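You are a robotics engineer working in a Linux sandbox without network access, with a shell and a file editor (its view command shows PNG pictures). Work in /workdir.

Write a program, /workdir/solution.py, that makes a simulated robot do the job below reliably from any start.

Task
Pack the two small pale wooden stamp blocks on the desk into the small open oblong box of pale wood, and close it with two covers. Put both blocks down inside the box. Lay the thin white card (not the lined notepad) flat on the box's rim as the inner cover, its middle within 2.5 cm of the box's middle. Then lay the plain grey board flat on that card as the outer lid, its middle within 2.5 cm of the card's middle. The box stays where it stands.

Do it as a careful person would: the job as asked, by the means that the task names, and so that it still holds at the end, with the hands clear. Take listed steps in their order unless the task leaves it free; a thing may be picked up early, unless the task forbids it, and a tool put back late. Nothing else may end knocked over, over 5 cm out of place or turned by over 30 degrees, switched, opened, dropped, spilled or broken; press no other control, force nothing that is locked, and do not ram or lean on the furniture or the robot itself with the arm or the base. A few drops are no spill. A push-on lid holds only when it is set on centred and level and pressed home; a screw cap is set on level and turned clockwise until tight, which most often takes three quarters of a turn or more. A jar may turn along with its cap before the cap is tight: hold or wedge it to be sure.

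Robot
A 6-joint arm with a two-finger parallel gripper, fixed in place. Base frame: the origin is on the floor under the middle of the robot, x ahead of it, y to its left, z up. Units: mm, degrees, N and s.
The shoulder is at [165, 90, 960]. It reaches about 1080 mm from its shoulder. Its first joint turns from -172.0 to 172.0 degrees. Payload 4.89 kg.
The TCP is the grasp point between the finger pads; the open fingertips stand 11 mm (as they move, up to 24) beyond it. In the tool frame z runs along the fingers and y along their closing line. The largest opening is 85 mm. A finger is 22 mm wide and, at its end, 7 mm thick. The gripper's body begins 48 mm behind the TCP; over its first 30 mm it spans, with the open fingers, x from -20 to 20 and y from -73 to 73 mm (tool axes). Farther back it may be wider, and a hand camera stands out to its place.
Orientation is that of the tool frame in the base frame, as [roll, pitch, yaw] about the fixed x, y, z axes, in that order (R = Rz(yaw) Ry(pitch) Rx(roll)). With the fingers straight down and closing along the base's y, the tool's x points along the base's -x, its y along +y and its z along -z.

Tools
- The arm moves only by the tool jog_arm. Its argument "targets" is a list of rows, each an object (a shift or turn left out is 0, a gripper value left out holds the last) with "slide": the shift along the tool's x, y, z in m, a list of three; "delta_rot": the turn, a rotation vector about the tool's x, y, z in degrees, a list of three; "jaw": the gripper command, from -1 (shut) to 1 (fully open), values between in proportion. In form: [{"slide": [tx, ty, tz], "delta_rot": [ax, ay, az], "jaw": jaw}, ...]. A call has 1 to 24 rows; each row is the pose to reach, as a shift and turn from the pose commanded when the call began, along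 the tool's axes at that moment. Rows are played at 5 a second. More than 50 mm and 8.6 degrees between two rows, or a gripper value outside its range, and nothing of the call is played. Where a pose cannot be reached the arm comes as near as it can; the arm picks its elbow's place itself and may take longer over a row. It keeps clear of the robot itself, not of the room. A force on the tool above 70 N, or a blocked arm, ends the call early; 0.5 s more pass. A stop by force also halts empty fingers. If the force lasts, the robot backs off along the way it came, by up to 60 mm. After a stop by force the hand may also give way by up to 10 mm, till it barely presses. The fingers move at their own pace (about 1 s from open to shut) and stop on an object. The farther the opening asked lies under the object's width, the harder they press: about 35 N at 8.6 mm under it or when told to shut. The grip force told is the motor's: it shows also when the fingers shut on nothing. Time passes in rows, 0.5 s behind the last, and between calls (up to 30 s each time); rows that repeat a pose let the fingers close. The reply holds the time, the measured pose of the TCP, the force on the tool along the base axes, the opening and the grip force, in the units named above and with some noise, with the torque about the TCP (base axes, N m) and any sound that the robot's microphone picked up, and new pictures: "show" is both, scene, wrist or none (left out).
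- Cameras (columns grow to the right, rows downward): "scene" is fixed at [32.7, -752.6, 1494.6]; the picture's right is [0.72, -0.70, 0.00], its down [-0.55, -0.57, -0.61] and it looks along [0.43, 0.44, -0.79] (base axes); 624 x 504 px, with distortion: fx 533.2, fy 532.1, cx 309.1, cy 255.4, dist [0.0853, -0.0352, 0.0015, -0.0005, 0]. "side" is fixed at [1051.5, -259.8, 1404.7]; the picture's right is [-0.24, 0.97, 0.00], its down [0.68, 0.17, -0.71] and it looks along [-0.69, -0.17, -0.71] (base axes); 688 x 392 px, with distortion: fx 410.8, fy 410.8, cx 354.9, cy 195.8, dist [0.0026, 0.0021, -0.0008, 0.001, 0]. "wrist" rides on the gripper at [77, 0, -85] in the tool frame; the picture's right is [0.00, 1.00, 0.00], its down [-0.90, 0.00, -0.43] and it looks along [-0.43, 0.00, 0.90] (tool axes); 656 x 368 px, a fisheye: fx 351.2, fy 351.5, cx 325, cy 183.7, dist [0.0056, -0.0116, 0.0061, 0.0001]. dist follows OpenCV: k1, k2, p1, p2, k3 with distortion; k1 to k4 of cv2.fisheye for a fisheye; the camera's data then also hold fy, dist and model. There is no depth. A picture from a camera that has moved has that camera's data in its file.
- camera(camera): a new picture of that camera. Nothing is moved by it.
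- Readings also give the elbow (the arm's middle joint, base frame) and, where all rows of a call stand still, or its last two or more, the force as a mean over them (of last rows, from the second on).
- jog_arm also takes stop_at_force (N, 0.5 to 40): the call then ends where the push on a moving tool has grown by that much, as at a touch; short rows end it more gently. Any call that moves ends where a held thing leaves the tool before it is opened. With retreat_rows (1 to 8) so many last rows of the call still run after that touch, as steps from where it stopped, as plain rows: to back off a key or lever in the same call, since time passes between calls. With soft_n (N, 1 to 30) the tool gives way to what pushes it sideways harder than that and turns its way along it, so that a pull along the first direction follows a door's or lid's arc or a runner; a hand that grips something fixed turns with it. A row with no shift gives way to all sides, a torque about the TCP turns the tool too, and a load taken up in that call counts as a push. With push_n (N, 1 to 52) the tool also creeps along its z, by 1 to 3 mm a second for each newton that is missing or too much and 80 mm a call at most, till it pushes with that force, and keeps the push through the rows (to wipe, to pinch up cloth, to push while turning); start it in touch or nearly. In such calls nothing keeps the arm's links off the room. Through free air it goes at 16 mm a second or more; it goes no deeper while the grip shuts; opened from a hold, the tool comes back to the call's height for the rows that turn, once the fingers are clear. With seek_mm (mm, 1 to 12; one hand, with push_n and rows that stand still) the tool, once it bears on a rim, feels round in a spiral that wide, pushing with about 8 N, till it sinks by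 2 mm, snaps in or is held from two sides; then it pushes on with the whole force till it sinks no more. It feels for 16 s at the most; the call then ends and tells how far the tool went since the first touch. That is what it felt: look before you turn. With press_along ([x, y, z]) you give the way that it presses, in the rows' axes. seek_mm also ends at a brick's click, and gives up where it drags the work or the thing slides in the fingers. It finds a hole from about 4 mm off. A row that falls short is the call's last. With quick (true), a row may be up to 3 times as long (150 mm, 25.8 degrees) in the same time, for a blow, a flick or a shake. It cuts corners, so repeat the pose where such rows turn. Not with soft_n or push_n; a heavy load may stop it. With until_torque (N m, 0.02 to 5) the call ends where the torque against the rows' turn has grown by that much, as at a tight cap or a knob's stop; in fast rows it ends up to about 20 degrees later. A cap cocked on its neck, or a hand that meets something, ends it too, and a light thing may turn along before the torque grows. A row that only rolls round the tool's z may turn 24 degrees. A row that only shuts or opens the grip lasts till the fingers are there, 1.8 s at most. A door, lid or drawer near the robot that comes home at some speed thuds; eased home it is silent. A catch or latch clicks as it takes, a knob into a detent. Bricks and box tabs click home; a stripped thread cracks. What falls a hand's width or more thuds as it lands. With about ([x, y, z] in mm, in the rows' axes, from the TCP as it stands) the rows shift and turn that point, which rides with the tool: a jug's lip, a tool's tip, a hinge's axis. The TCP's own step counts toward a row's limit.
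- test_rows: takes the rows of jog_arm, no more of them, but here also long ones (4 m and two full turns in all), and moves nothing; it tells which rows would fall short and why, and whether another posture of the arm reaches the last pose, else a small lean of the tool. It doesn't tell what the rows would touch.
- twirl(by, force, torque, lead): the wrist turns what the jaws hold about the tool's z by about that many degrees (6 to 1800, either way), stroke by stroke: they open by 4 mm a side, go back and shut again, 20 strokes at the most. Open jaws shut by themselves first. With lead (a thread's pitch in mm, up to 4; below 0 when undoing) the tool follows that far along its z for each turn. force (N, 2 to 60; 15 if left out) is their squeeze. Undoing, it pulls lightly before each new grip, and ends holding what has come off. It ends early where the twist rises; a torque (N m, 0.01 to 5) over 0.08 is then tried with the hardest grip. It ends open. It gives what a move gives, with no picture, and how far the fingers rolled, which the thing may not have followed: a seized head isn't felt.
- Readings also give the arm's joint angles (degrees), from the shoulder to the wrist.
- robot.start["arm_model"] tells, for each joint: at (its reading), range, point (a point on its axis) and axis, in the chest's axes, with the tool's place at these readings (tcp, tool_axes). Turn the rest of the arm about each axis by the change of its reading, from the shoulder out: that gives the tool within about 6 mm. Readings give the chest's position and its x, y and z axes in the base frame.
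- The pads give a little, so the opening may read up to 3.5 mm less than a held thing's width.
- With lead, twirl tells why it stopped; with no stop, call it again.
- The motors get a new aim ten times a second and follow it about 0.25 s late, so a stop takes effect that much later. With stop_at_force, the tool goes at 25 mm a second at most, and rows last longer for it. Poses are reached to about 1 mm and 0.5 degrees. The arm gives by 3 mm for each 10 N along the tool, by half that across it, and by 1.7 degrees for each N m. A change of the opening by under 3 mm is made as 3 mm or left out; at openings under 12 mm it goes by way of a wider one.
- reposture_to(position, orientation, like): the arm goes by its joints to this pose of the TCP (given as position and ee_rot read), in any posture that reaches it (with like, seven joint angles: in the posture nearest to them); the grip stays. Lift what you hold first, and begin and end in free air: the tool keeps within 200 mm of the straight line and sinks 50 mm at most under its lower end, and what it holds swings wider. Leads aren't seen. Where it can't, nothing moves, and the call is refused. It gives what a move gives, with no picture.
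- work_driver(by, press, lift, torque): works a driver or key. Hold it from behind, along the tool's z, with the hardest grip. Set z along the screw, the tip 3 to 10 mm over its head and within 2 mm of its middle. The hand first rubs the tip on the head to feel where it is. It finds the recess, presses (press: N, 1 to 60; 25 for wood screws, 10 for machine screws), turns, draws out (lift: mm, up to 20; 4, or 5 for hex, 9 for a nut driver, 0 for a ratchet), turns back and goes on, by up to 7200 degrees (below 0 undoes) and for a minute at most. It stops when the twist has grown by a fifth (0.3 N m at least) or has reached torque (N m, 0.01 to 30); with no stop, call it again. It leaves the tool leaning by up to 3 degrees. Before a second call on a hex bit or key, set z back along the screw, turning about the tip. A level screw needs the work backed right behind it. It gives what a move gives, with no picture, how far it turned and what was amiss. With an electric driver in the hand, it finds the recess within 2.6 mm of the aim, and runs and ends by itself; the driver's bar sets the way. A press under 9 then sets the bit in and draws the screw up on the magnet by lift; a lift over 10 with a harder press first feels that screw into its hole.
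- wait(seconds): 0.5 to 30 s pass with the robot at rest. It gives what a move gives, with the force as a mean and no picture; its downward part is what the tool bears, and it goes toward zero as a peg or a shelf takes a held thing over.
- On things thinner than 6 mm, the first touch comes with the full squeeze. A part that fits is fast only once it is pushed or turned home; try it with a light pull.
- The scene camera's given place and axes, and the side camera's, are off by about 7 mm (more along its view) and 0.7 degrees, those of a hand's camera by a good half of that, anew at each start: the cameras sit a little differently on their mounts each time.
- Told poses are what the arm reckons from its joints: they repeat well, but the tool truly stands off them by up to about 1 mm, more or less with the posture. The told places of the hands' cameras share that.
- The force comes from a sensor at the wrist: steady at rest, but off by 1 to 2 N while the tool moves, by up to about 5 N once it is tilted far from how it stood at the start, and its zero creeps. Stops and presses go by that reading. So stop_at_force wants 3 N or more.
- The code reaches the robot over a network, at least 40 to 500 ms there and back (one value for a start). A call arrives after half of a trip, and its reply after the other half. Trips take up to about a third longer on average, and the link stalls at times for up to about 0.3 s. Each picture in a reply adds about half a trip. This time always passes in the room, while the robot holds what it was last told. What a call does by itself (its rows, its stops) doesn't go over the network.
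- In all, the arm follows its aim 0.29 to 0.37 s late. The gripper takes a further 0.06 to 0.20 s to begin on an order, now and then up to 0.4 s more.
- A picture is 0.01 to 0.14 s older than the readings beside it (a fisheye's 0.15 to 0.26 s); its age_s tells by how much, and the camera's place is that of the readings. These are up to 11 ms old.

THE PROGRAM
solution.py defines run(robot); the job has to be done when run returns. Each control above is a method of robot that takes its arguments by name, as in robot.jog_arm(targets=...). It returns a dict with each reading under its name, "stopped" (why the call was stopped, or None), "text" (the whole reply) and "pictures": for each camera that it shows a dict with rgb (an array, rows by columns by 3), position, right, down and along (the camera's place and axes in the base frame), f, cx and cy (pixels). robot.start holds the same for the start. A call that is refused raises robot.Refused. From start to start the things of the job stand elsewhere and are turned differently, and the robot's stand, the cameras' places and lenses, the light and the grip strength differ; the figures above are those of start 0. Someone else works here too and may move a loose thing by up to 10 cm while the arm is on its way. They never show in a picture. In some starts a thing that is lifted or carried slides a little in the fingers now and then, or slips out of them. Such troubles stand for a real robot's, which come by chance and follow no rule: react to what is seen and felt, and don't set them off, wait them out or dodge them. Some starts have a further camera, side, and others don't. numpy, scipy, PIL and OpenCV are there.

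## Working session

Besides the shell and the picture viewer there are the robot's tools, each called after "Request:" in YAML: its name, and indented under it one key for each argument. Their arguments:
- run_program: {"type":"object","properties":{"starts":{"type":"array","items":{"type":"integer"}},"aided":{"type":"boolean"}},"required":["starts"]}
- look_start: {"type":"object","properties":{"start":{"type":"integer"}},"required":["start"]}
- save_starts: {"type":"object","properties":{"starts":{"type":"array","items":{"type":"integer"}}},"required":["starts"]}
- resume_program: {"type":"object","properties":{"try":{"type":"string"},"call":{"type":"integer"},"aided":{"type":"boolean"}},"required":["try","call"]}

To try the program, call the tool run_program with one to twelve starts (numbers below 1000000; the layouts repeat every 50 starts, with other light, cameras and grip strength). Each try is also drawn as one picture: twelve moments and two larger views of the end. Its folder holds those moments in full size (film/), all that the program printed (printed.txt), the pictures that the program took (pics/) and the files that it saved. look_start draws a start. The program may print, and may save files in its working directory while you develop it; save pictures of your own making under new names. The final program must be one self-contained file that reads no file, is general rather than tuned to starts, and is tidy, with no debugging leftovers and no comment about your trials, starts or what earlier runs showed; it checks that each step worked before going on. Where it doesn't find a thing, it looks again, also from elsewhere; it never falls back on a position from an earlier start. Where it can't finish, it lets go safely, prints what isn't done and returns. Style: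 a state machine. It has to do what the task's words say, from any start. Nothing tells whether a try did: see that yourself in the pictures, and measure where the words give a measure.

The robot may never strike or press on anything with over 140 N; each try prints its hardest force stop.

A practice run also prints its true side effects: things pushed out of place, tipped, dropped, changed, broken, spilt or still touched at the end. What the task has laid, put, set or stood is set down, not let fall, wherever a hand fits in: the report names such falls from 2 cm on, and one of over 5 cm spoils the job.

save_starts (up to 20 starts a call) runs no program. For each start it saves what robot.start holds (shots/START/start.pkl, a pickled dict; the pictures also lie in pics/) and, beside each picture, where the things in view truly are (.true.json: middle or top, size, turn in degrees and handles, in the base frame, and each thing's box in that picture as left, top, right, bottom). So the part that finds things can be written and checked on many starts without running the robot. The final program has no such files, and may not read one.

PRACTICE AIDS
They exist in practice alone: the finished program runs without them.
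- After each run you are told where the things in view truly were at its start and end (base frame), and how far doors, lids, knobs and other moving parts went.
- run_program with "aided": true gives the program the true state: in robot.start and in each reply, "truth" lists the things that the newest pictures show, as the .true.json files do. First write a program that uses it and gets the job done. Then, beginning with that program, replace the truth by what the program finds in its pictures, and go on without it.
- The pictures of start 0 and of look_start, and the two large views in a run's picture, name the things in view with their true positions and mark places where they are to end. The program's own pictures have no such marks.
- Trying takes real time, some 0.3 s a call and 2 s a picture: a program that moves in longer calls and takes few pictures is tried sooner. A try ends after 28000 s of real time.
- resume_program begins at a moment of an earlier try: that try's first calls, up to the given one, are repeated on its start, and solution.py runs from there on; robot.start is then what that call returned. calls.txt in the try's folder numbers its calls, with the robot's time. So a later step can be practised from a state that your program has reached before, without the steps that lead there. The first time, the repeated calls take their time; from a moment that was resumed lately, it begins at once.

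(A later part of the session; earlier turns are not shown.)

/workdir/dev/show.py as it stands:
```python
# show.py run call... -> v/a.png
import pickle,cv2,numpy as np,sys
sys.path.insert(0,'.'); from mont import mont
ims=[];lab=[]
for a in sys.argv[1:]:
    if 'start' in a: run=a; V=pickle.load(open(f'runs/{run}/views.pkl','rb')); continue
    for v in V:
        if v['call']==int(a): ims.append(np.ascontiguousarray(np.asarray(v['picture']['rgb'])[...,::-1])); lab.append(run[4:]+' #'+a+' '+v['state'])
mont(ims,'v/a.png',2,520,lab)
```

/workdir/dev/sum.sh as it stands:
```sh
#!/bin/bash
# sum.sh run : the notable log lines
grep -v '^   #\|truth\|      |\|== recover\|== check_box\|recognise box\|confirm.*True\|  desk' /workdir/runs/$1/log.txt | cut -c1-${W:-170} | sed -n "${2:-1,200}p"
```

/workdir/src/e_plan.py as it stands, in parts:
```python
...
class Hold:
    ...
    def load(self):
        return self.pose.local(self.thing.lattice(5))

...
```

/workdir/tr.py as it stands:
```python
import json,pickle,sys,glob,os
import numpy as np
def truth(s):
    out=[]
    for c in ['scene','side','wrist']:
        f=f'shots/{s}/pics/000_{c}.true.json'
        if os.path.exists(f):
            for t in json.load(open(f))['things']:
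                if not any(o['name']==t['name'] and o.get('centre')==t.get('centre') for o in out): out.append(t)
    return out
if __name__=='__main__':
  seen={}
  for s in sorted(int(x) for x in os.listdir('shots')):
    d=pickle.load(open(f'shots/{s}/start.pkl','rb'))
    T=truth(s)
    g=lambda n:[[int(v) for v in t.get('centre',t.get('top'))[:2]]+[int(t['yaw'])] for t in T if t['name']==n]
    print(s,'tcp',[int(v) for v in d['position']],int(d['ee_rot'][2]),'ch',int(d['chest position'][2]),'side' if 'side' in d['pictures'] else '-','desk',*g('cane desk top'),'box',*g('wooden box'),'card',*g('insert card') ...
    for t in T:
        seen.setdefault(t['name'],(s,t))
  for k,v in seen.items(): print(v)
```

Request:
run_program:
  starts: [16,17,19,20,23,24,25,27]
  aided: true

```text
start 16: the program ran to its end; ended at 897 s after 329 calls; force stops 0; side effects: stamp block tipped; stamp block was dropped, not set down; picture: runs/015_start16/film.png
truly, at the start (base frame, mm): wooden stamp middle [449.0, -633.0, 746.0], turned 176.0 degrees; wooden box middle [619.0, -562.0, 760.0], turned 5.0 degrees; wooden stamp middle [205.0, -676.0, 746.0], turned 174.0 degrees; insert card middle [368.0, -544.0, 735.0], turned 0.0 degrees; cane desk top top [50.0, -795.0, 735.0], turned 0.0 degrees; cover board middle [179.0, -533.0, 737.0], turned 0.0 degrees; desk lamp shade middle [636.0, -694.0, 923.0], turned to -0.0 degrees (shut 0.0, open 50.0); desk lamp button middle [686.0, -711.0, 767.0], slid to -0.0 (shut 0.0, open 2.0); desk lamp middle [715.0, -720.0, 885.0], turned -108.0 degrees
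truly, at the end (base frame, mm): wooden stamp middle [453.0, -621.0, 746.0], turned 179.0 degrees; wooden box middle [619.0, -563.0, 760.0], turned 5.0 degrees; wooden stamp middle [630.0, -553.0, 764.0], turned -29.0 degrees; insert card middle [368.0, -544.0, 735.0], turned 0.0 degrees; cane desk top top [50.0, -795.0, 735.0], turned 0.0 degrees; cover board middle [179.0, -533.0, 737.0], turned 0.0 degrees; desk lamp shade middle [636.0, -694.0, 923.0], turned to -0.0 degrees (shut 0.0, open 50.0)
truly, parts that move: desk lamp shade turns from 0 (shut) to 50 (open) degrees: -0 at the start, -0 to -0 on the way, -0 at the end; desk lamp button slides from 0 (shut) to 2 (open) mm: -0 at the start, -0 to -0 on the way, -0 at the end; keyboard delete key slides from 0 (shut) to 2 (open) mm: -0 at the start, -0 to -0 on the way, -0 at the end; keyboard dash key slides from 0 (shut) to 2 (open) mm: -0 at the start, -0 to -0 on the way, -0 at the end; keyboard zero key slides from 0 (shut) to 2 (open) mm: -0 at the start, -0 to -0 on the way, -0 at the end; keyboard enter key slides from 0 (shut) to 2 (open) mm: -0 at the start, -0 to -0 on the way, -0 at the end; keyboard p key slides from 0 (shut) to 2 (open) mm: -0 at the start, -0 to -0 on the way, -0 at the end; keyboard nine key slides from 0 (shut) to 2 (open) mm: -0 at the start, -0 to -0 on the way, -0 at the end
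INJECT stamp [ 601. -564.  838.]
PUT_STAMP: injected slip
PUT_STAMP: the stamp met something on its way down
PUT_STAMP: the stamp met something on its way down
PUT_STAMP: the stamp met something on its way down
PUT_STAMP: the stamp met something on its way down
PUT_STAMP: the stamp met something on its way down
PUT_STAMP: the stamp met something on its way down
PUT_STAMP: the stamp met something on its way down
PUT_STAMP: the stamp met something on its way down
PUT_STAMP: the stamp met something on its way down
Not done: first stamp in the box, second stamp in the box, card on the box, board on the card.
MD CB TS PS R S CB TS PS R S CB TS PS R S CB TS PS R S CB TS PS R S CB TS PS R S CB TS PS R S CB TS PS R S CB TS PS R S CB TS PS R S | t 897 calls 329 pics 96 real 1494

start 17: the program ran to its end; ended at 228 s after 96 calls; force stops 0; side effects: stamp block was dropped, not set down; picture: runs/015_start17/film.png
truly, at the start (base frame, mm): wooden stamp middle [310.0, -659.0, 746.0], turned 99.0 degrees; wooden box middle [622.0, -517.0, 760.0], turned 5.0 degrees; wooden stamp middle [294.0, -568.0, 746.0], turned -93.0 degrees; insert card middle [452.0, -538.0, 735.0], turned 0.0 degrees; cane desk top top [50.0, -745.0, 735.0], turned 0.0 degrees; cover board middle [114.0, -536.0, 737.0], turned 0.0 degrees; file folder middle [-82.0, -594.0, 987.0], turned -3.0 degrees; file folder middle [-98.0, -599.0, 984.0], turned -3.0 degrees; spiral notebook middle [-114.0, -603.0, 977.0], turned -3.0 degrees; journal middle [-146.0, -609.0, 962.0], turned -3.0 degrees; desk lamp shade middle [636.0, -644.0, 923.0], turned to -0.0 degrees (shut 0.0, open 50.0); planner middle [-172.0, -607.0, 959.0], turned -3.0 degrees
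truly, at the end (base frame, mm): wooden stamp middle [470.0, -571.0, 747.0], turned 95.0 degrees; wooden box middle [622.0, -517.0, 760.0], turned 5.0 degrees; wooden stamp middle [661.0, -517.0, 751.0], turned -84.0 degrees; insert card middle [449.0, -535.0, 735.0], turned -1.0 degrees; cane desk top top [50.0, -745.0, 735.0], turned 0.0 degrees; cover board middle [114.0, -536.0, 737.0], turned 0.0 degrees; notepad middle [665.0, -845.0, 739.0], turned 0.0 degrees; desk lamp shade middle [636.0, -644.0, 923.0], turned to -0.0 degrees (shut 0.0, open 50.0); desk lamp button middle [686.0, -661.0, 767.0], slid to -0.0 (shut 0.0, open 2.0); desk lamp middle [715.0, -670.0, 885.0], turned -108.0 degrees; desk mat middle [190.0, -885.0, 736.0], turned -1.0 degrees; keyboard delete key middle [176.0, -889.0, 754.0], slid to -0.0 (shut 0.0, open 2.0); keyboard dash key middle [177.0, -910.0, 754.0], slid to -0.0 (shut 0.0, open 2.0); keyboard enter key middle [173.0, -932.0, 754.0], slid to -0.0 (shut 0.0, open 2.0); keyboard zero key middle [131.0, -890.0, 754.0], slid to -0.0 (shut 0.0, open 2.0); keyboard p key middle [136.0, -911.0, 754.0], slid to -0.0 (shut 0.0, open 2.0)
truly, parts that move: desk lamp shade turns from 0 (shut) to 50 (open) degrees: -0 at the start, -0 to -0 on the way, -0 at the end; desk lamp button slides from 0 (shut) to 2 (open) mm: -0 at the start, -0 to -0 on the way, -0 at the end; keyboard delete key slides from 0 (shut) to 2 (open) mm: -0 at the start, -0 to -0 on the way, -0 at the end; keyboard zero key slides from 0 (shut) to 2 (open) mm: -0 at the start, -0 to -0 on the way, -0 at the end; keyboard dash key slides from 0 (shut) to 2 (open) mm: -0 at the start, -0 to -0 on the way, -0 at the end; keyboard nine key slides from 0 (shut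) to 2 (open) mm: -0 at the start, -0 to -0 on the way, -0 at the end; keyboard p key slides from 0 (shut) to 2 (open) mm: -0 at the start, -0 to -0 on the way, -0 at the end; keyboard enter key slides from 0 (shut) to 2 (open) mm: -0 at the start, -0 to -0 on the way, -0 at the end
INJECT stamp [ 491. -565.  836.]
PUT_STAMP: injected slip
TAKE_STAMP: there is no free way for the arm
SURVEY: there is no free way for the arm
SURVEY: there is no free way for the arm
SURVEY: there is no free way for the arm
SURVEY: there is no free way for the arm
SURVEY: there is no free way for the arm
SURVEY: there is no free way for the arm
SURVEY: there is no free way for the arm
SURVEY: there is no free way for the arm
SURVEY: there is no free way for the arm
The hand could not be parked: there is no free way for the arm
Not done: second stamp in the box, card on the box, board on the card.
MD CB TS TS PS CB MR CB TS PS R S CB TS TS TS TS R S R S R S R S R S R S R S R S R S | t 228 calls 96 pics 30 real 412

start 19: the program ran to its end; ended at 445 s after 163 calls; force stops 0; side effects: stamp block was dropped, not set down; picture: runs/015_start19/film.png
truly, at the start (base frame, mm): wooden stamp middle [597.0, -481.0, 746.0], turned 89.0 degrees; wooden box middle [751.0, -466.0, 760.0], turned 5.0 degrees; wooden stamp middle [270.0, -606.0, 746.0], turned 98.0 degrees; insert card middle [463.0, -445.0, 735.0], turned 0.0 degrees; cane desk top top [100.0, -695.0, 735.0], turned 0.0 degrees; cover board middle [251.0, -443.0, 737.0], turned 0.0 degrees; file folder middle [-32.0, -544.0, 987.0], turned -3.0 degrees; file folder middle [-48.0, -549.0, 984.0], turned -3.0 degrees; spiral notebook middle [-64.0, -553.0, 977.0], turned -3.0 degrees; sketchbook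 middle [-80.0, -559.0, 962.0], turned -3.0 degrees; journal middle [-96.0, -559.0, 962.0], turned -3.0 degrees; planner middle [-122.0, -557.0, 959.0], turned -3.0 degrees; book middle [-146.0, -571.0, 942.0], turned -3.0 degrees; keyboard delete key middle [226.0, -839.0, 754.0], slid to -0.0 (shut 0.0, open 2.0); keyboard zero key middle [181.0, -840.0, 754.0], slid to -0.0 (shut 0.0, open 2.0); book middle [-170.0, -570.0, 944.0], turned -3.0 degrees
truly, at the end (base frame, mm): wooden stamp middle [712.0, -468.0, 751.0], turned 94.0 degrees; wooden box middle [751.0, -466.0, 760.0], turned 5.0 degrees; wooden stamp middle [484.0, -502.0, 747.0], turned 100.0 degrees; insert card middle [464.0, -442.0, 735.0], turned 1.0 degrees; cane desk top top [100.0, -695.0, 735.0], turned 0.0 degrees; cover board middle [251.0, -443.0, 737.0], turned 0.0 degrees; notepad middle [714.0, -797.0, 739.0], turned 1.0 degrees; desk lamp shade middle [716.0, -589.0, 923.0], turned to -0.0 degrees (shut 0.0, open 50.0); desk lamp button middle [766.0, -607.0, 767.0], slid to -0.0 (shut 0.0, open 2.0); desk lamp middle [794.0, -617.0, 885.0], turned -110.0 degrees; desk mat middle [240.0, -835.0, 736.0], turned -1.0 degrees; keyboard delete key middle [226.0, -839.0, 754.0], slid to -0.0 (shut 0.0, open 2.0); keyboard dash key middle [227.0, -860.0, 754.0], slid to -0.0 (shut 0.0, open 2.0); keyboard enter key middle [223.0, -882.0, 754.0], slid to -0.0 (shut 0.0, open 2.0)
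truly, parts that move: keyboard delete key slides from 0 (shut) to 2 (open) mm: -0 at the start, -0 to -0 on the way, -0 at the end; keyboard zero key slides from 0 (shut) to 2 (open) mm: -0 at the start, -0 to -0 on the way, -0 at the end; desk lamp shade turns from 0 (shut) to 50 (open) degrees: -0 at the start, -0 to -0 on the way, -0 at the end; desk lamp button slides from 0 (shut) to 2 (open) mm: -0 at the start, -0 to -0 on the way, -0 at the end; keyboard dash key slides from 0 (shut) to 2 (open) mm: -0 at the start, -0 to -0 on the way, -0 at the end; keyboard enter key slides from 0 (shut) to 2 (open) mm: -0 at the start, -0 to -0 on the way, -0 at the end; keyboard p key slides from 0 (shut) to 2 (open) mm: -0 at the start, -0 to -0 on the way, -0 at the end; keyboard nine key slides from 0 (shut) to 2 (open) mm: -0 at the start, -0 to -0 on the way, -0 at the end
INJECT stamp [ 495. -499.  834.]
PUT_STAMP: injected slip
TAKE_STAMP: the fingers did not close on the stamp
The hand could not be parked: there is no free way for the arm
Not done: second stamp in the box, card on the box, board on the card.
MD CB TS PS R S CB TS PS CB MR CB TS TS TS TS TS TS TS R S CB TS TS TS | t 445 calls 163 pics 53 real 729

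start 20: the program ran to its end; ended at 467 s after 175 calls; force stops 0; side effects: none; picture: runs/015_start20/film.png
truly, at the start (base frame, mm): wooden stamp middle [526.0, -685.0, 746.0], turned 158.0 degrees; wooden box middle [610.0, -563.0, 760.0], turned 5.0 degrees; wooden stamp middle [224.0, -652.0, 746.0], turned 154.0 degrees; insert card middle [422.0, -515.0, 735.0], turned 0.0 degrees; cane desk top top [50.0, -795.0, 735.0], turned 0.0 degrees; cover board middle [69.0, -617.0, 737.0], turned 0.0 degrees; file folder middle [-82.0, -644.0, 987.0], turned -3.0 degrees; file folder middle [-98.0, -649.0, 984.0], turned -3.0 degrees; spiral notebook middle [-114.0, -653.0, 977.0], turned -3.0 degrees; sketchbook middle [-130.0, -659.0, 962.0], turned -3.0 degrees; journal middle [-146.0, -659.0, 962.0], turned -3.0 degrees; planner middle [-172.0, -657.0, 959.0], turned -3.0 degrees; file folder middle [-245.0, -638.0, 987.0], turned -3.0 degrees; book middle [-196.0, -671.0, 942.0], turned -3.0 degrees; padded envelope middle [-260.0, -638.0, 984.0], turned -3.0 degrees; book middle [-220.0, -670.0, 944.0], turned -3.0 degrees
truly, at the end (base frame, mm): wooden stamp middle [590.0, -565.0, 751.0], turned 95.0 degrees; wooden box middle [610.0, -563.0, 760.0], turned 5.0 degrees; wooden stamp middle [648.0, -560.0, 751.0], turned 96.0 degrees; insert card middle [610.0, -561.0, 785.0], turned 5.0 degrees; cane desk top top [50.0, -795.0, 735.0], turned 0.0 degrees; cover board middle [610.0, -559.0, 788.0], turned 5.0 degrees; desk lamp shade middle [636.0, -694.0, 923.0], turned to -0.0 degrees (shut 0.0, open 50.0)
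truly, parts that move: desk lamp shade turns from 0 (shut) to 50 (open) degrees: -0 at the start, -0 to -0 on the way, -0 at the end; desk lamp button slides from 0 (shut) to 2 (open) mm: -0 at the start, -0 to -0 on the way, -0 at the end; keyboard delete key slides from 0 (shut) to 2 (open) mm: -0 at the start, -0 to -0 on the way, -0 at the end; keyboard dash key slides from 0 (shut) to 2 (open) mm: -0 at the start, -0 to -0 on the way, -0 at the end; keyboard zero key slides from 0 (shut) to 2 (open) mm: -0 at the start, -0 to -0 on the way, -0 at the end; keyboard enter key slides from 0 (shut) to 2 (open) mm: -0 at the start, -0 to -0 on the way, -0 at the end; keyboard p key slides from 0 (shut) to 2 (open) mm: -0 at the start, -0 to -0 on the way, -0 at the end; keyboard nine key slides from 0 (shut) to 2 (open) mm: -0 at the start, -0 to -0 on the way, -0 at the end
INJECT stamp [ 522. -648.  879.]
PUT_STAMP: injected slip
Done.
MD CB TS PS CB MR CB TS PS R S CB TS PS CB SC SC SC TC LC CC SC SC SC SC TC LC CC | t 467 calls 175 pics 41 real 684

start 23: the program ran to its end; ended at 421 s after 178 calls; force stops 0; side effects: none; picture: runs/015_start23/film.png
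truly, at the start (base frame, mm): wooden stamp middle [326.0, -639.0, 746.0], turned 148.0 degrees; wooden box middle [728.0, -569.0, 760.0], turned 5.0 degrees; wooden stamp middle [598.0, -605.0, 746.0], turned 97.0 degrees; insert card middle [432.0, -645.0, 735.0], turned 0.0 degrees; cane desk top top [100.0, -795.0, 735.0], turned 0.0 degrees; cover board middle [247.0, -519.0, 737.0], turned 0.0 degrees; file folder middle [-32.0, -644.0, 987.0], turned -3.0 degrees; file folder middle [-48.0, -649.0, 984.0], turned -3.0 degrees; spiral notebook middle [-64.0, -653.0, 977.0], turned -3.0 degrees; journal middle [-96.0, -659.0, 962.0], turned -3.0 degrees; planner middle [-122.0, -657.0, 959.0], turned -3.0 degrees; file folder middle [-195.0, -638.0, 987.0], turned -3.0 degrees; book middle [-170.0, -670.0, 944.0], turned -3.0 degrees; acrylic file sorter middle [-165.0, -635.0, 862.0], turned -3.0 degrees; padded envelope middle [-210.0, -638.0, 984.0], turned -3.0 degrees; spiral notebook middle [-225.0, -637.0, 973.0], turned -3.0 degrees
truly, at the end (base frame, mm): wooden stamp middle [688.0, -574.0, 751.0], turned 94.0 degrees; wooden box middle [728.0, -569.0, 760.0], turned 5.0 degrees; wooden stamp middle [745.0, -568.0, 751.0], turned -85.0 degrees; insert card middle [727.0, -565.0, 785.0], turned 5.0 degrees; cane desk top top [100.0, -795.0, 735.0], turned 0.0 degrees; cover board middle [727.0, -561.0, 788.0], turned 5.0 degrees; desk lamp shade middle [686.0, -694.0, 923.0], turned to -0.0 degrees (shut 0.0, open 50.0)
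truly, parts that move: desk lamp shade turns from 0 (shut) to 50 (open) degrees: -0 at the start, -0 to -0 on the way, -0 at the end; desk lamp button slides from 0 (shut) to 2 (open) mm: -0 at the start, -0 to -0 on the way, -0 at the end; keyboard delete key slides from 0 (shut) to 2 (open) mm: -0 at the start, -0 to -0 on the way, -0 at the end; keyboard zero key slides from 0 (shut) to 2 (open) mm: -0 at the start, -0 to -0 on the way, -0 at the end; keyboard dash key slides from 0 (shut) to 2 (open) mm: -0 at the start, -0 to -0 on the way, -0 at the end; keyboard nine key slides from 0 (shut) to 2 (open) mm: -0 at the start, -0 to -0 on the way, -0 at the end; keyboard p key slides from 0 (shut) to 2 (open) mm: -0 at the start, -0 to -0 on the way, -0 at the end; keyboard enter key slides from 0 (shut) to 2 (open) mm: -0 at the start, -0 to -0 on the way, -0 at the end
INJECT stamp [ 637. -580.  876.]
PUT_STAMP: injected slip
Done.
MD CB TS PS CB MR CB TS PS R S CB TS TS PS TS PS CB SC SC SC TC LC CC SC SC TC LC CC | t 421 calls 178 pics 41 real 653

start 24: the program ran to its end; ended at 690 s after 275 calls; force stops 0; side effects: none; picture: runs/015_start24/film.png
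truly, at the start (base frame, mm): wooden stamp middle [377.0, -485.0, 746.0], turned -81.0 degrees; wooden box middle [712.0, -462.0, 760.0], turned 5.0 degrees; wooden stamp middle [405.0, -568.0, 746.0], turned 165.0 degrees; insert card middle [522.0, -423.0, 735.0], turned 0.0 degrees; cane desk top top [100.0, -695.0, 735.0], turned 0.0 degrees; cover board middle [241.0, -478.0, 737.0], turned 0.0 degrees
truly, at the end (base frame, mm): wooden stamp middle [736.0, -461.0, 751.0], turned -85.0 degrees; wooden box middle [712.0, -462.0, 760.0], turned 5.0 degrees; wooden stamp middle [675.0, -466.0, 751.0], turned 94.0 degrees; insert card middle [713.0, -457.0, 785.0], turned 5.0 degrees; cane desk top top [100.0, -695.0, 735.0], turned 0.0 degrees; cover board middle [713.0, -452.0, 788.0], turned 9.0 degrees; desk lamp shade middle [686.0, -594.0, 923.0], turned to -0.0 degrees (shut 0.0, open 50.0)
truly, parts that move: desk lamp shade turns from 0 (shut) to 50 (open) degrees: -0 at the start, -0 to -0 on the way, -0 at the end; desk lamp button slides from 0 (shut) to 2 (open) mm: -0 at the start, -0 to -0 on the way, -0 at the end; keyboard delete key slides from 0 (shut) to 2 (open) mm: -0 at the start, -0 to -0 on the way, -0 at the end; keyboard dash key slides from 0 (shut) to 2 (open) mm: -0 at the start, -0 to -0 on the way, -0 at the end; keyboard zero key slides from 0 (shut) to 2 (open) mm: -0 at the start, -0 to -0 on the way, -0 at the end; keyboard enter key slides from 0 (shut) to 2 (open) mm: -0 at the start, -0 to -0 on the way, -0 at the end; keyboard p key slides from 0 (shut) to 2 (open) mm: -0 at the start, -0 to -0 on the way, -0 at the end; keyboard nine key slides from 0 (shut) to 2 (open) mm: -0 at the start, -0 to -0 on the way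, -0 at the end
PUT_STAMP: the arm was stopped: stopped in row 9: the held thing left the tool; the commanded pose is now the measured one
TAKE_STAMP: the arm was stopped: stopped in row 8: the held thing left the tool; the commanded pose is now the measured one
INJECT stamp [ 454. -530.  880.]
PUT_STAMP: injected slip
TAKE_STAMP: the arm was stopped: stopped in row 8: the held thing left the tool; the commanded pose is now the measured one
Done.
MD CB TS TS PS R S CB TS R S CB TS PS R S CB TS PS TS PS CB MR CB TS TS R S CB TS PS TS PS TS PS CB SC SC TC LC CC SC SC TC LC CC | t 690 calls 275 pics 69 real 1103

start 25: the program ran to its end; ended at 491 s after 183 calls; force stops 0; side effects: none; picture: runs/015_start25/film.png
truly, at the start (base frame, mm): wooden stamp middle [520.0, -574.0, 746.0], turned 67.0 degrees; wooden box middle [658.0, -521.0, 760.0], turned 5.0 degrees; wooden stamp middle [265.0, -462.0, 746.0], turned 117.0 degrees; insert card middle [418.0, -550.0, 735.0], turned 0.0 degrees; cane desk top top [50.0, -745.0, 735.0], turned 0.0 degrees; cover board middle [68.0, -523.0, 737.0], turned 0.0 degrees; file folder middle [-82.0, -594.0, 987.0], turned -3.0 degrees; file folder middle [-98.0, -599.0, 984.0], turned -3.0 degrees; spiral notebook middle [-114.0, -603.0, 977.0], turned -3.0 degrees; journal middle [-146.0, -609.0, 962.0], turned -3.0 degrees; planner middle [-172.0, -607.0, 959.0], turned -3.0 degrees; pen box middle [-138.0, -778.0, 835.0], turned -52.0 degrees; small box middle [-161.0, -666.0, 758.0], turned -2.0 degrees; acrylic file sorter middle [-215.0, -585.0, 862.0], turned -3.0 degrees; file folder middle [-245.0, -588.0, 987.0], turned -3.0 degrees; keyboard eight key middle [84.0, -890.0, 754.0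], slid to -0.0 (shut 0.0, open 2.0)
truly, at the end (base frame, mm): wooden stamp middle [680.0, -520.0, 751.0], turned 94.0 degrees; wooden box middle [658.0, -521.0, 760.0], turned 5.0 degrees; wooden stamp middle [624.0, -523.0, 751.0], turned -86.0 degrees; insert card middle [658.0, -516.0, 785.0], turned 5.0 degrees; cane desk top top [50.0, -745.0, 735.0], turned 0.0 degrees; cover board middle [658.0, -511.0, 788.0], turned 5.0 degrees; desk lamp shade middle [636.0, -644.0, 923.0], turned to -0.0 degrees (shut 0.0, open 50.0)
truly, parts that move: keyboard eight key slides from 0 (shut) to 2 (open) mm: -0 at the start, -0 to -0 on the way, -0 at the end; desk lamp shade turns from 0 (shut) to 50 (open) degrees: -0 at the start, -0 to -0 on the way, -0 at the end; desk lamp button slides from 0 (shut) to 2 (open) mm: -0 at the start, -0 to -0 on the way, -0 at the end; keyboard delete key slides from 0 (shut) to 2 (open) mm: -0 at the start, -0 to -0 on the way, -0 at the end; keyboard zero key slides from 0 (shut) to 2 (open) mm: -0 at the start, -0 to -0 on the way, -0 at the end; keyboard dash key slides from 0 (shut) to 2 (open) mm: -0 at the start, -0 to -0 on the way, -0 at the end; keyboard nine key slides from 0 (shut) to 2 (open) mm: -0 at the start, -0 to -0 on the way, -0 at the end; keyboard p key slides from 0 (shut) to 2 (open) mm: -0 at the start, -0 to -0 on the way, -0 at the end
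INJECT stamp [ 419. -470.  834.]
PUT_STAMP: injected slip
Done.
MD CB TS PS R S CB TS PS TS PS CB MR CB MR CB TS PS CB SC SC TC LC CC SC SC SC TC LC CC | t 491 calls 183 pics 40 real 763

start 27: the program ran to its end; ended at 475 s after 190 calls; force stops 0; side effects: none; picture: runs/015_start27/film.png
truly, at the start (base frame, mm): wooden stamp middle [636.0, -543.0, 746.0], turned 11.0 degrees; wooden box middle [776.0, -528.0, 760.0], turned 5.0 degrees; wooden stamp middle [529.0, -580.0, 746.0], turned -165.0 degrees; insert card middle [389.0, -530.0, 735.0], turned 0.0 degrees; cane desk top top [100.0, -745.0, 735.0], turned 0.0 degrees; cover board middle [186.0, -499.0, 737.0], turned 0.0 degrees; desk lamp shade middle [686.0, -644.0, 923.0], turned to -0.0 degrees (shut 0.0, open 50.0)
truly, at the end (base frame, mm): wooden stamp middle [785.0, -526.0, 751.0], turned 95.0 degrees; wooden box middle [766.0, -529.0, 760.0], turned 5.0 degrees; wooden stamp middle [727.0, -532.0, 751.0], turned 94.0 degrees; insert card middle [766.0, -524.0, 785.0], turned 5.0 degrees; cane desk top top [100.0, -745.0, 735.0], turned 0.0 degrees; cover board middle [767.0, -520.0, 788.0], turned 5.0 degrees; desk lamp shade middle [686.0, -644.0, 923.0], turned to -0.0 degrees (shut 0.0, open 50.0)
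truly, parts that move: desk lamp shade turns from 0 (shut) to 50 (open) degrees: -0 at the start, -0 to -0 on the way, -0 at the end; desk lamp button slides from 0 (shut) to 2 (open) mm: -0 at the start, -0 to -0 on the way, -0 at the end; keyboard delete key slides from 0 (shut) to 2 (open) mm: -0 at the start, -0 to -0 on the way, -0 at the end; keyboard dash key slides from 0 (shut) to 2 (open) mm: -0 at the start, -0 to -0 on the way, -0 at the end; keyboard zero key slides from 0 (shut) to 2 (open) mm: -0 at the start, -0 to -0 on the way, -0 at the end; keyboard nine key slides from 0 (shut) to 2 (open) mm: -0 at the start, -0 to -0 on the way, -0 at the end; keyboard p key slides from 0 (shut) to 2 (open) mm: -0 at the start, -0 to -0 on the way, -0 at the end; keyboard enter key slides from 0 (shut) to 2 (open) mm: -0 at the start, -0 to -0 on the way, -0 at the end
INJECT stamp [ 735. -457.  840.]
PUT_STAMP: injected slip
TAKE_STAMP: the arm was stopped: stopped in row 8: the held thing left the tool; the commanded pose is now the measured one
Done.
MD CB TS PS CB MR CB MR CB TS PS R S CB TS R S CB TS PS CB SC SC TC LC CC SC SC SC TC LC CC | t 475 calls 190 pics 46 real 731
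```

```bash
cd /workdir; for s in 17 19; do echo "#### $s"; dev/sum.sh 015_start$s '1,75p'; done
```

```text
#### 17
#### 19sed: -e expression #1, char 6: extra characters after command
sed: -e expression #1, char 6: extra characters after command
```

```bash
cd /workdir && W=200 dev/sum.sh 015_start24 '1,110p'
```

```text
sed: -e expression #1, char 7: extra characters after command
```

```bash
cd /workdir && sed -i 's/sed -n "${2:-1,200}p"/sed -n "${2:-1,200}p"/' dev/sum.sh; for s in 17 19; do echo "#### $s"; dev/sum.sh 015_start$s '1,70'; done
```

```text
#### 17
== map_desk call 0 t 0.0
  things box@(624,-518,735,y5) s0.97 e(1.5 -0.5 0.1) board@(115,-536,735,y-90) s0.99 e(1.2 0.0 -0.1) card@(454,-539,735,y-0) s0.90 e(1.5 -0.8 -0.0) stamp@(296,-567,735,y8
  recal [-2.4  6.1  3.3 -0.2 -0.   0. ] z 734.8832192447006 box@(623,-518,735,y5) s0.97 e(1.4 -0.5 0.2) board@(116,-537,735,y-90) s0.99 e(1.6 -1.1 0.0) card@(454,-539,735
  packed
== take_stamp call 23 t 62.7
  recognise stamp stamp@(296,-569,735,y88) s0.98 e(1.7 -1.0 0.8)
   plan_stamp Pinch(quarter=0, lean=14, shift=0.0, skew=0, play=16, tumble=False)
** MOVED wooden stamp ([324.0, -513.0, 746.0], -94.0, 0) from ([294.0, -568.0, 746.0], -93.0, 0) take_stamp # 27
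  confirm stamp False
== take_stamp call 28 t 70.8
** MOVED wooden stamp ([340.0, -482.0, 746.0], -93.0, 0) from ([325.0, -511.0, 747.0], -94.0, 0) take_stamp # 29
  recognise stamp None
  recognise stamp stamp@(344,-479,735,y84) s0.86 e(3.7 3.0 -3.4)
   plan_stamp Pinch(quarter=0, lean=14, shift=0.0, skew=0, play=16, tumble=False)
== put_stamp call 39 t 94.2
  packed stamp@(631,-519,740,y95) s0.98 e(2.0 1.4 0.0)
== make_room call 47 t 113.8
  packed stamp@(662,-516,740,y95) s0.94 e(1.5 1.3 -0.9)
== take_stamp call 55 t 135.7
  recognise stamp stamp@(312,-660,735,y-81) s0.97 e(1.6 -1.0 -0.4)
   plan_stamp Pinch(quarter=2, lean=14, shift=0.0, skew=0, play=16, tumble=False)
== put_stamp call 64 t 153.7
** INJECT 8 15 [ 491. -565.  836.]
** SLID wooden stamp put_stamp # 66 [  6.6 -43.4  67.3] ([470.0, -571.0, 747.0], 95.0, 0)
!! Trouble('injected slip')
== survey call 68 t 160.8
  things box@(624,-517,735,y5) s0.96 e(1.6 -0.4 0.3) board@(115,-537,735,y-90) s0.98 e(1.3 -0.7 -0.0) card@(451,-536,735,y-1) s0.85 e(1.6 -0.6 0.3) (34.0,)stamp@(554,-785
  packed stamp@(663,-516,740,y95) s0.94 e(1.7 1.3 -0.9)
== take_stamp call 81 t 201.0
  recognise stamp (34.0,)stamp@(561,-788,735,y63) s0.74 e(90.5 -217.3 -32.2)
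   plan_stamp Pinch(quarter=1, lean=8, shift=0.0, skew=0, play=16, tumble=False)
  confirm stamp False
== take_stamp call 86 t 211.1
  recognise stamp (34.0,)stamp@(553,-805,735,y112) s0.75 e(83.5 -234.3 17.1)
   plan_stamp Pinch(quarter=0, lean=8, shift=0.0, skew=0, play=16, tumble=False)
  confirm stamp False
== take_stamp call 91 t 220.0
  recognise stamp (34.0,)stamp@(568,-785,735,y139) s0.66 e(97.8 -214.2 44.2)
   plan_stamp Pinch(quarter=0, lean=39, shift=0.0, skew=0, play=16, tumble=False)
  confirm stamp False
== take_stamp call 96 t 228.2
!! Trouble('there is no free way for the arm')
== survey call 96 t 228.2
!! Trouble('there is no free way for the arm')
== survey call 96 t 228.2
!! Trouble('there is no free way for the arm')
== survey call 96 t 228.2
!! Trouble('there is no free way for the arm')
== survey call 96 t 228.2
!! Trouble('there is no free way for the arm')
== survey call 96 t 228.2
!! Trouble('there is no free way for the arm')
== survey call 96 t 228.2
!! Trouble('there is no free way for the arm')
== survey call 96 t 228.2
!! Trouble('there is no free way for the arm')
== survey call 96 t 228.2
!! Trouble('there is no free way for the arm')
== survey call 96 t 228.2
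!! Trouble('there is no free way for the arm')
SEQ MD CB TS TS PS CB MR CB TS PS R S CB TS TS TS TS R S R S R S R S R S R S R S R S R S
#### 19
== map_desk call 0 t 0.0
  things box@(752,-465,735,y5) s0.90 e(1.2 1.5 0.1) board@(250,-440,735,y90) s0.89 e(-0.6 2.7 -0.3) card@(463,-443,735,y-0) s0.83 e(-0.1 1.8 -0.1) stamp@(269,-605,735,y-8
  recal [ 0.3 -2.  -2.6 -0.  -0.3  0.4] z 734.6832192447006 box@(751,-464,735,y5) s0.90 e(-0.2 1.5 0.1) board@(251,-441,735,y90) s0.89 e(-0.3 1.9 -0.1) card@(463,-445,735
  packed
== take_stamp call 24 t 73.4
  recognise stamp stamp@(270,-605,735,y-81) s0.99 e(0.1 1.1 0.7)
   plan_stamp Pinch(quarter=2, lean=8, shift=0.0, skew=0, play=16, tumble=False)
== put_stamp call 33 t 93.2
** INJECT 10 25 [ 495. -499.  834.]
** SLID wooden stamp put_stamp # 35 [  1.4 -34.8  67.9] ([484.0, -502.0, 747.0], 100.0, 2)
!! Trouble('injected slip')
== survey call 37 t 101.4
  things box@(751,-464,735,y5) s0.92 e(-0.3 1.6 0.1) board@(251,-441,735,y90) s0.88 e(-0.3 1.9 -0.1) card@(464,-442,735,y0) s0.80 e(-0.3 0.2 -0.6) stamp@(598,-480,735,y-9
  packed
== take_stamp call 50 t 152.7
  recognise stamp stamp@(597,-480,735,y-91) s1.00 e(0.0 1.4 0.2)
   plan_stamp Pinch(quarter=2, lean=8, shift=0.0, skew=0, play=16, tumble=False)
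== put_stamp call 60 t 178.3
  packed stamp@(745,-467,740,y95) s1.00 e(-1.1 -0.6 -0.0)
== make_room call 68 t 199.1
  packed stamp@(712,-468,740,y95) s0.99 e(-0.3 0.2 1.1)
== take_stamp call 76 t 223.6
  recognise stamp None
  recognise stamp None
  recognise stamp (34.0,)stamp@(610,-739,735,y51) s0.77 e(125.6 -237.2 -49.1)
   plan_stamp Pinch(quarter=1, lean=25, shift=0.0, skew=0, play=16, tumble=False)
  confirm stamp False
== take_stamp call 86 t 249.0
  recognise stamp (48.0,)stamp@(619,-735,735,y88) s0.69 e(134.6 -232.8 -11.5)
   plan_stamp Pinch(quarter=1, lean=8, shift=0.0, skew=0, play=16, tumble=False)
  confirm stamp False
== take_stamp call 92 t 265.9
  recognise stamp (48.0,)stamp@(608,-752,735,y133) s0.72 e(124.1 -249.6 32.7)
   plan_stamp Pinch(quarter=0, lean=8, shift=0.0, skew=0, play=16, tumble=False)
  confirm stamp False
== take_stamp call 97 t 274.6
  recognise stamp (34.0,)stamp@(613,-735,735,y119) s0.65 e(128.8 -233.0 18.9)
   plan_stamp Pinch(quarter=3, lean=-14, shift=0.0, skew=0, play=16, tumble=False)
  confirm stamp False
== take_stamp call 102 t 284.5
  recognise stamp (48.0,)stamp@(619,-734,735,y90) s0.67 e(134.9 -231.7 -10.5)
   plan_stamp Pinch(quarter=1, lean=8, shift=0.0, skew=0, play=16, tumble=False)
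  confirm stamp False
== take_stamp call 108 t 298.1
  recognise stamp (48.0,)stamp@(607,-753,735,y61) s0.82 e(122.7 -250.6 -39.1)
   plan_stamp Pinch(quarter=1, lean=8, shift=0.0, skew=0, play=16, tumble=False)
  confirm stamp False
== take_stamp call 113 t 306.0
  recognise stamp None
  recognise stamp (48.0,)stamp@(605,-755,735,y50) s0.78 e(120.7 -252.7 -50.2)
   plan_stamp Pinch(quarter=1, lean=8, shift=0.0, skew=0, play=16, tumble=False)
  confirm stamp False
!! Trouble('the fingers did not close on the stamp')
== survey call 125 t 331.2
  things box@(751,-464,735,y5) s0.93 e(-0.3 1.6 0.2) board@(251,-441,735,y90) s0.88 e(-0.2 2.0 -0.1) card@(464,-442,735,y1) s0.81 e(-0.3 0.4 -0.3) (48.0,)stamp@(607,-728,
  packed stamp@(713,-468,740,y95) s0.99 e(1.4 0.0 1.2)
== take_stamp call 138 t 377.9
  recognise stamp None
  recognise stamp None
  recognise stamp (48.0,)stamp@(607,-730,735,y35) s0.65 e(122.9 -228.3 -64.8)
   plan_stamp Pinch(quarter=2, lean=0, shift=0.0, skew=0, play=16, tumble=False)
  confirm stamp False
== take_stamp call 148 t 406.4
  recognise stamp None
  recognise stamp (34.0,)stamp@(604,-737,735,y62) s0.64 e(120.0 -234.6 -37.7)
   plan_stamp Pinch(quarter=1, lean=8, shift=0.0, skew=0, play=16, tumble=False)
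  confirm stamp False
== take_stamp call 156 t 426.3
  recognise stamp stamp@(637,-735,735,y1) s0.63 e(-74.6 -266.7 86.6)
   plan_stamp Pinch(quarter=2, lean=14, shift=0.0, skew=0, play=16, tumble=False)
```

```bash
cd /workdir && python3 - <<'E'
import pickle
for r in ('015_start17','015_start19','015_start16'):
    V=pickle.load(open(f'runs/{r}/views.pkl','rb')); print(r,[(v['call'],v['state'][:6]) for v in V][:34])
E
cat mont.py; cat dev/common.py
```

```text
015_start17 [(4, 'map_de'), (6, 'map_de'), (8, 'map_de'), (10, 'map_de'), (17, 'map_de'), (19, 'map_de'), (21, 'map_de'), (23, 'check_'), (25, 'take_s'), (28, 'take_s'), (30, 'take_s'), (32, 'take_s'), (35, 'take_s'), (41, 'put_st'), (47, 'check_'), (55, 'check_'), (57, 'take_s'), (60, 'take_s'), (71, 'survey'), (73, 'survey'), (75, 'survey'), (77, 'survey'), (79, 'survey'), (81, 'check_'), (83, 'take_s'), (86, 'take_s'), (88, 'take_s'), (91, 'take_s'), (93, 'take_s'), (96, 'take_s')]
015_start19 [(4, 'map_de'), (6, 'map_de'), (8, 'map_de'), (10, 'map_de'), (17, 'map_de'), (19, 'map_de'), (21, 'map_de'), (24, 'check_'), (26, 'take_s'), (29, 'take_s'), (40, 'survey'), (42, 'survey'), (44, 'survey'), (46, 'survey'), (48, 'survey'), (50, 'check_'), (53, 'take_s'), (56, 'take_s'), (62, 'put_st'), (68, 'check_'), (76, 'check_'), (79, 'take_s'), (81, 'take_s'), (83, 'take_s'), (86, 'take_s'), (88, 'take_s'), (92, 'take_s'), (94, 'take_s'), (97, 'take_s'), (99, 'take_s'), (102, 'take_s'), (104, 'take_s'), (108, 'take_s'), (110, 'take_s')]
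015_start16 [(4, 'map_de'), (6, 'map_de'), (8, 'map_de'), (10, 'map_de'), (17, 'map_de'), (19, 'map_de'), (21, 'map_de'), (23, 'check_'), (25, 'take_s'), (28, 'take_s'), (39, 'survey'), (41, 'survey'), (43, 'survey'), (45, 'survey'), (47, 'survey'), (49, 'check_'), (51, 'take_s'), (54, 'take_s'), (60, 'put_st'), (70, 'survey'), (72, 'survey'), (74, 'survey'), (76, 'survey'), (78, 'survey'), (80, 'check_'), (82, 'take_s'), (85, 'take_s'), (91, 'put_st'), (101, 'survey'), (103, 'survey'), (105, 'survey'), (107, 'survey'), (109, 'survey'), (111, 'check_')]
import sys,cv2,numpy as np
def mont(files,out,cols=3,w=620,labels=None):
    ims=[]
    for i,f in enumerate(files):
        im=cv2.imread(f) if isinstance(f,str) else f
        h=int(im.shape[0]*w/im.shape[1]); im=cv2.resize(im,(w,h),interpolation=cv2.INTER_AREA if w<im.shape[1] else cv2.INTER_CUBIC)
        lab=labels[i] if labels else (f[-28:] if isinstance(f,str) else str(i))
        cv2.putText(im,lab,(4,16),0,0.5,(0,255,255),1)
        ims.append(im)
    H=max(i.shape[0] for i in ims)
    ims=[np.pad(i,((0,H-i.shape[0]),(0,0),(0,0))) for i in ims]
    while len(ims)%cols: ims.append(np.zeros_like(ims[0]))
    cv2.imwrite(out,np.vstack([np.hstack(ims[i:i+cols]) for i in range(0,len(ims),cols)]))
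if __name__=='__main__':
    mont(sys.argv[4:],sys.argv[1],int(sys.argv[2]),int(sys.argv[3]))
import sys,time,pickle,glob,os; sys.path.insert(0,'.')
from tr import truth
from mont import mont
exec(''.join(open(f).read() for f in sorted(glob.glob('src/[a-z]_*.py'))))
def parts(p,R,w,pad=6):
    out=[]
    for side in (-1,1):
        for sp in finger_spheres(w,side):
            pts=(sp[:,None,:3]+(sp[:,None,3:]+pad)*np.vstack([np.eye(3),-np.eye(3)])).reshape(-1,3)
            out.append(pts@R.T+p)
    return out
NAMES={'card':'insert card','board':'cover board','box':'wooden box','stamp':'wooden stamp'}
def err(t,T):
    if t is None: return 'None'
    c=min((u for u in T if u['name']==NAMES[t.shape.name]),key=lambda u:np.hypot(u['centre'][0]-t.x,u['centre'][1]-t.y))
    return '%s %.2f(%.1f %.1f %.1f)'%(t.shape.name,t.score,t.x-c['centre'][0],t.y-c['centre'][1],wrap(t.yaw-c['yaw']-(90 if t.shape is BOARD else 0),180))
def survey_views(s):
    L=pickle.load(open(f'runs/006_start{s}/log.pkl','rb'))
    return [View(l[3]['pictures']['wrist'],parts(l[1],l[2],85)) for l in L]
```

```bash
cd /workdir && python3 dev/show.py 015_start17 71 75 83 86 015_start19 42 44 79 83
```

```text
(no output)
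```

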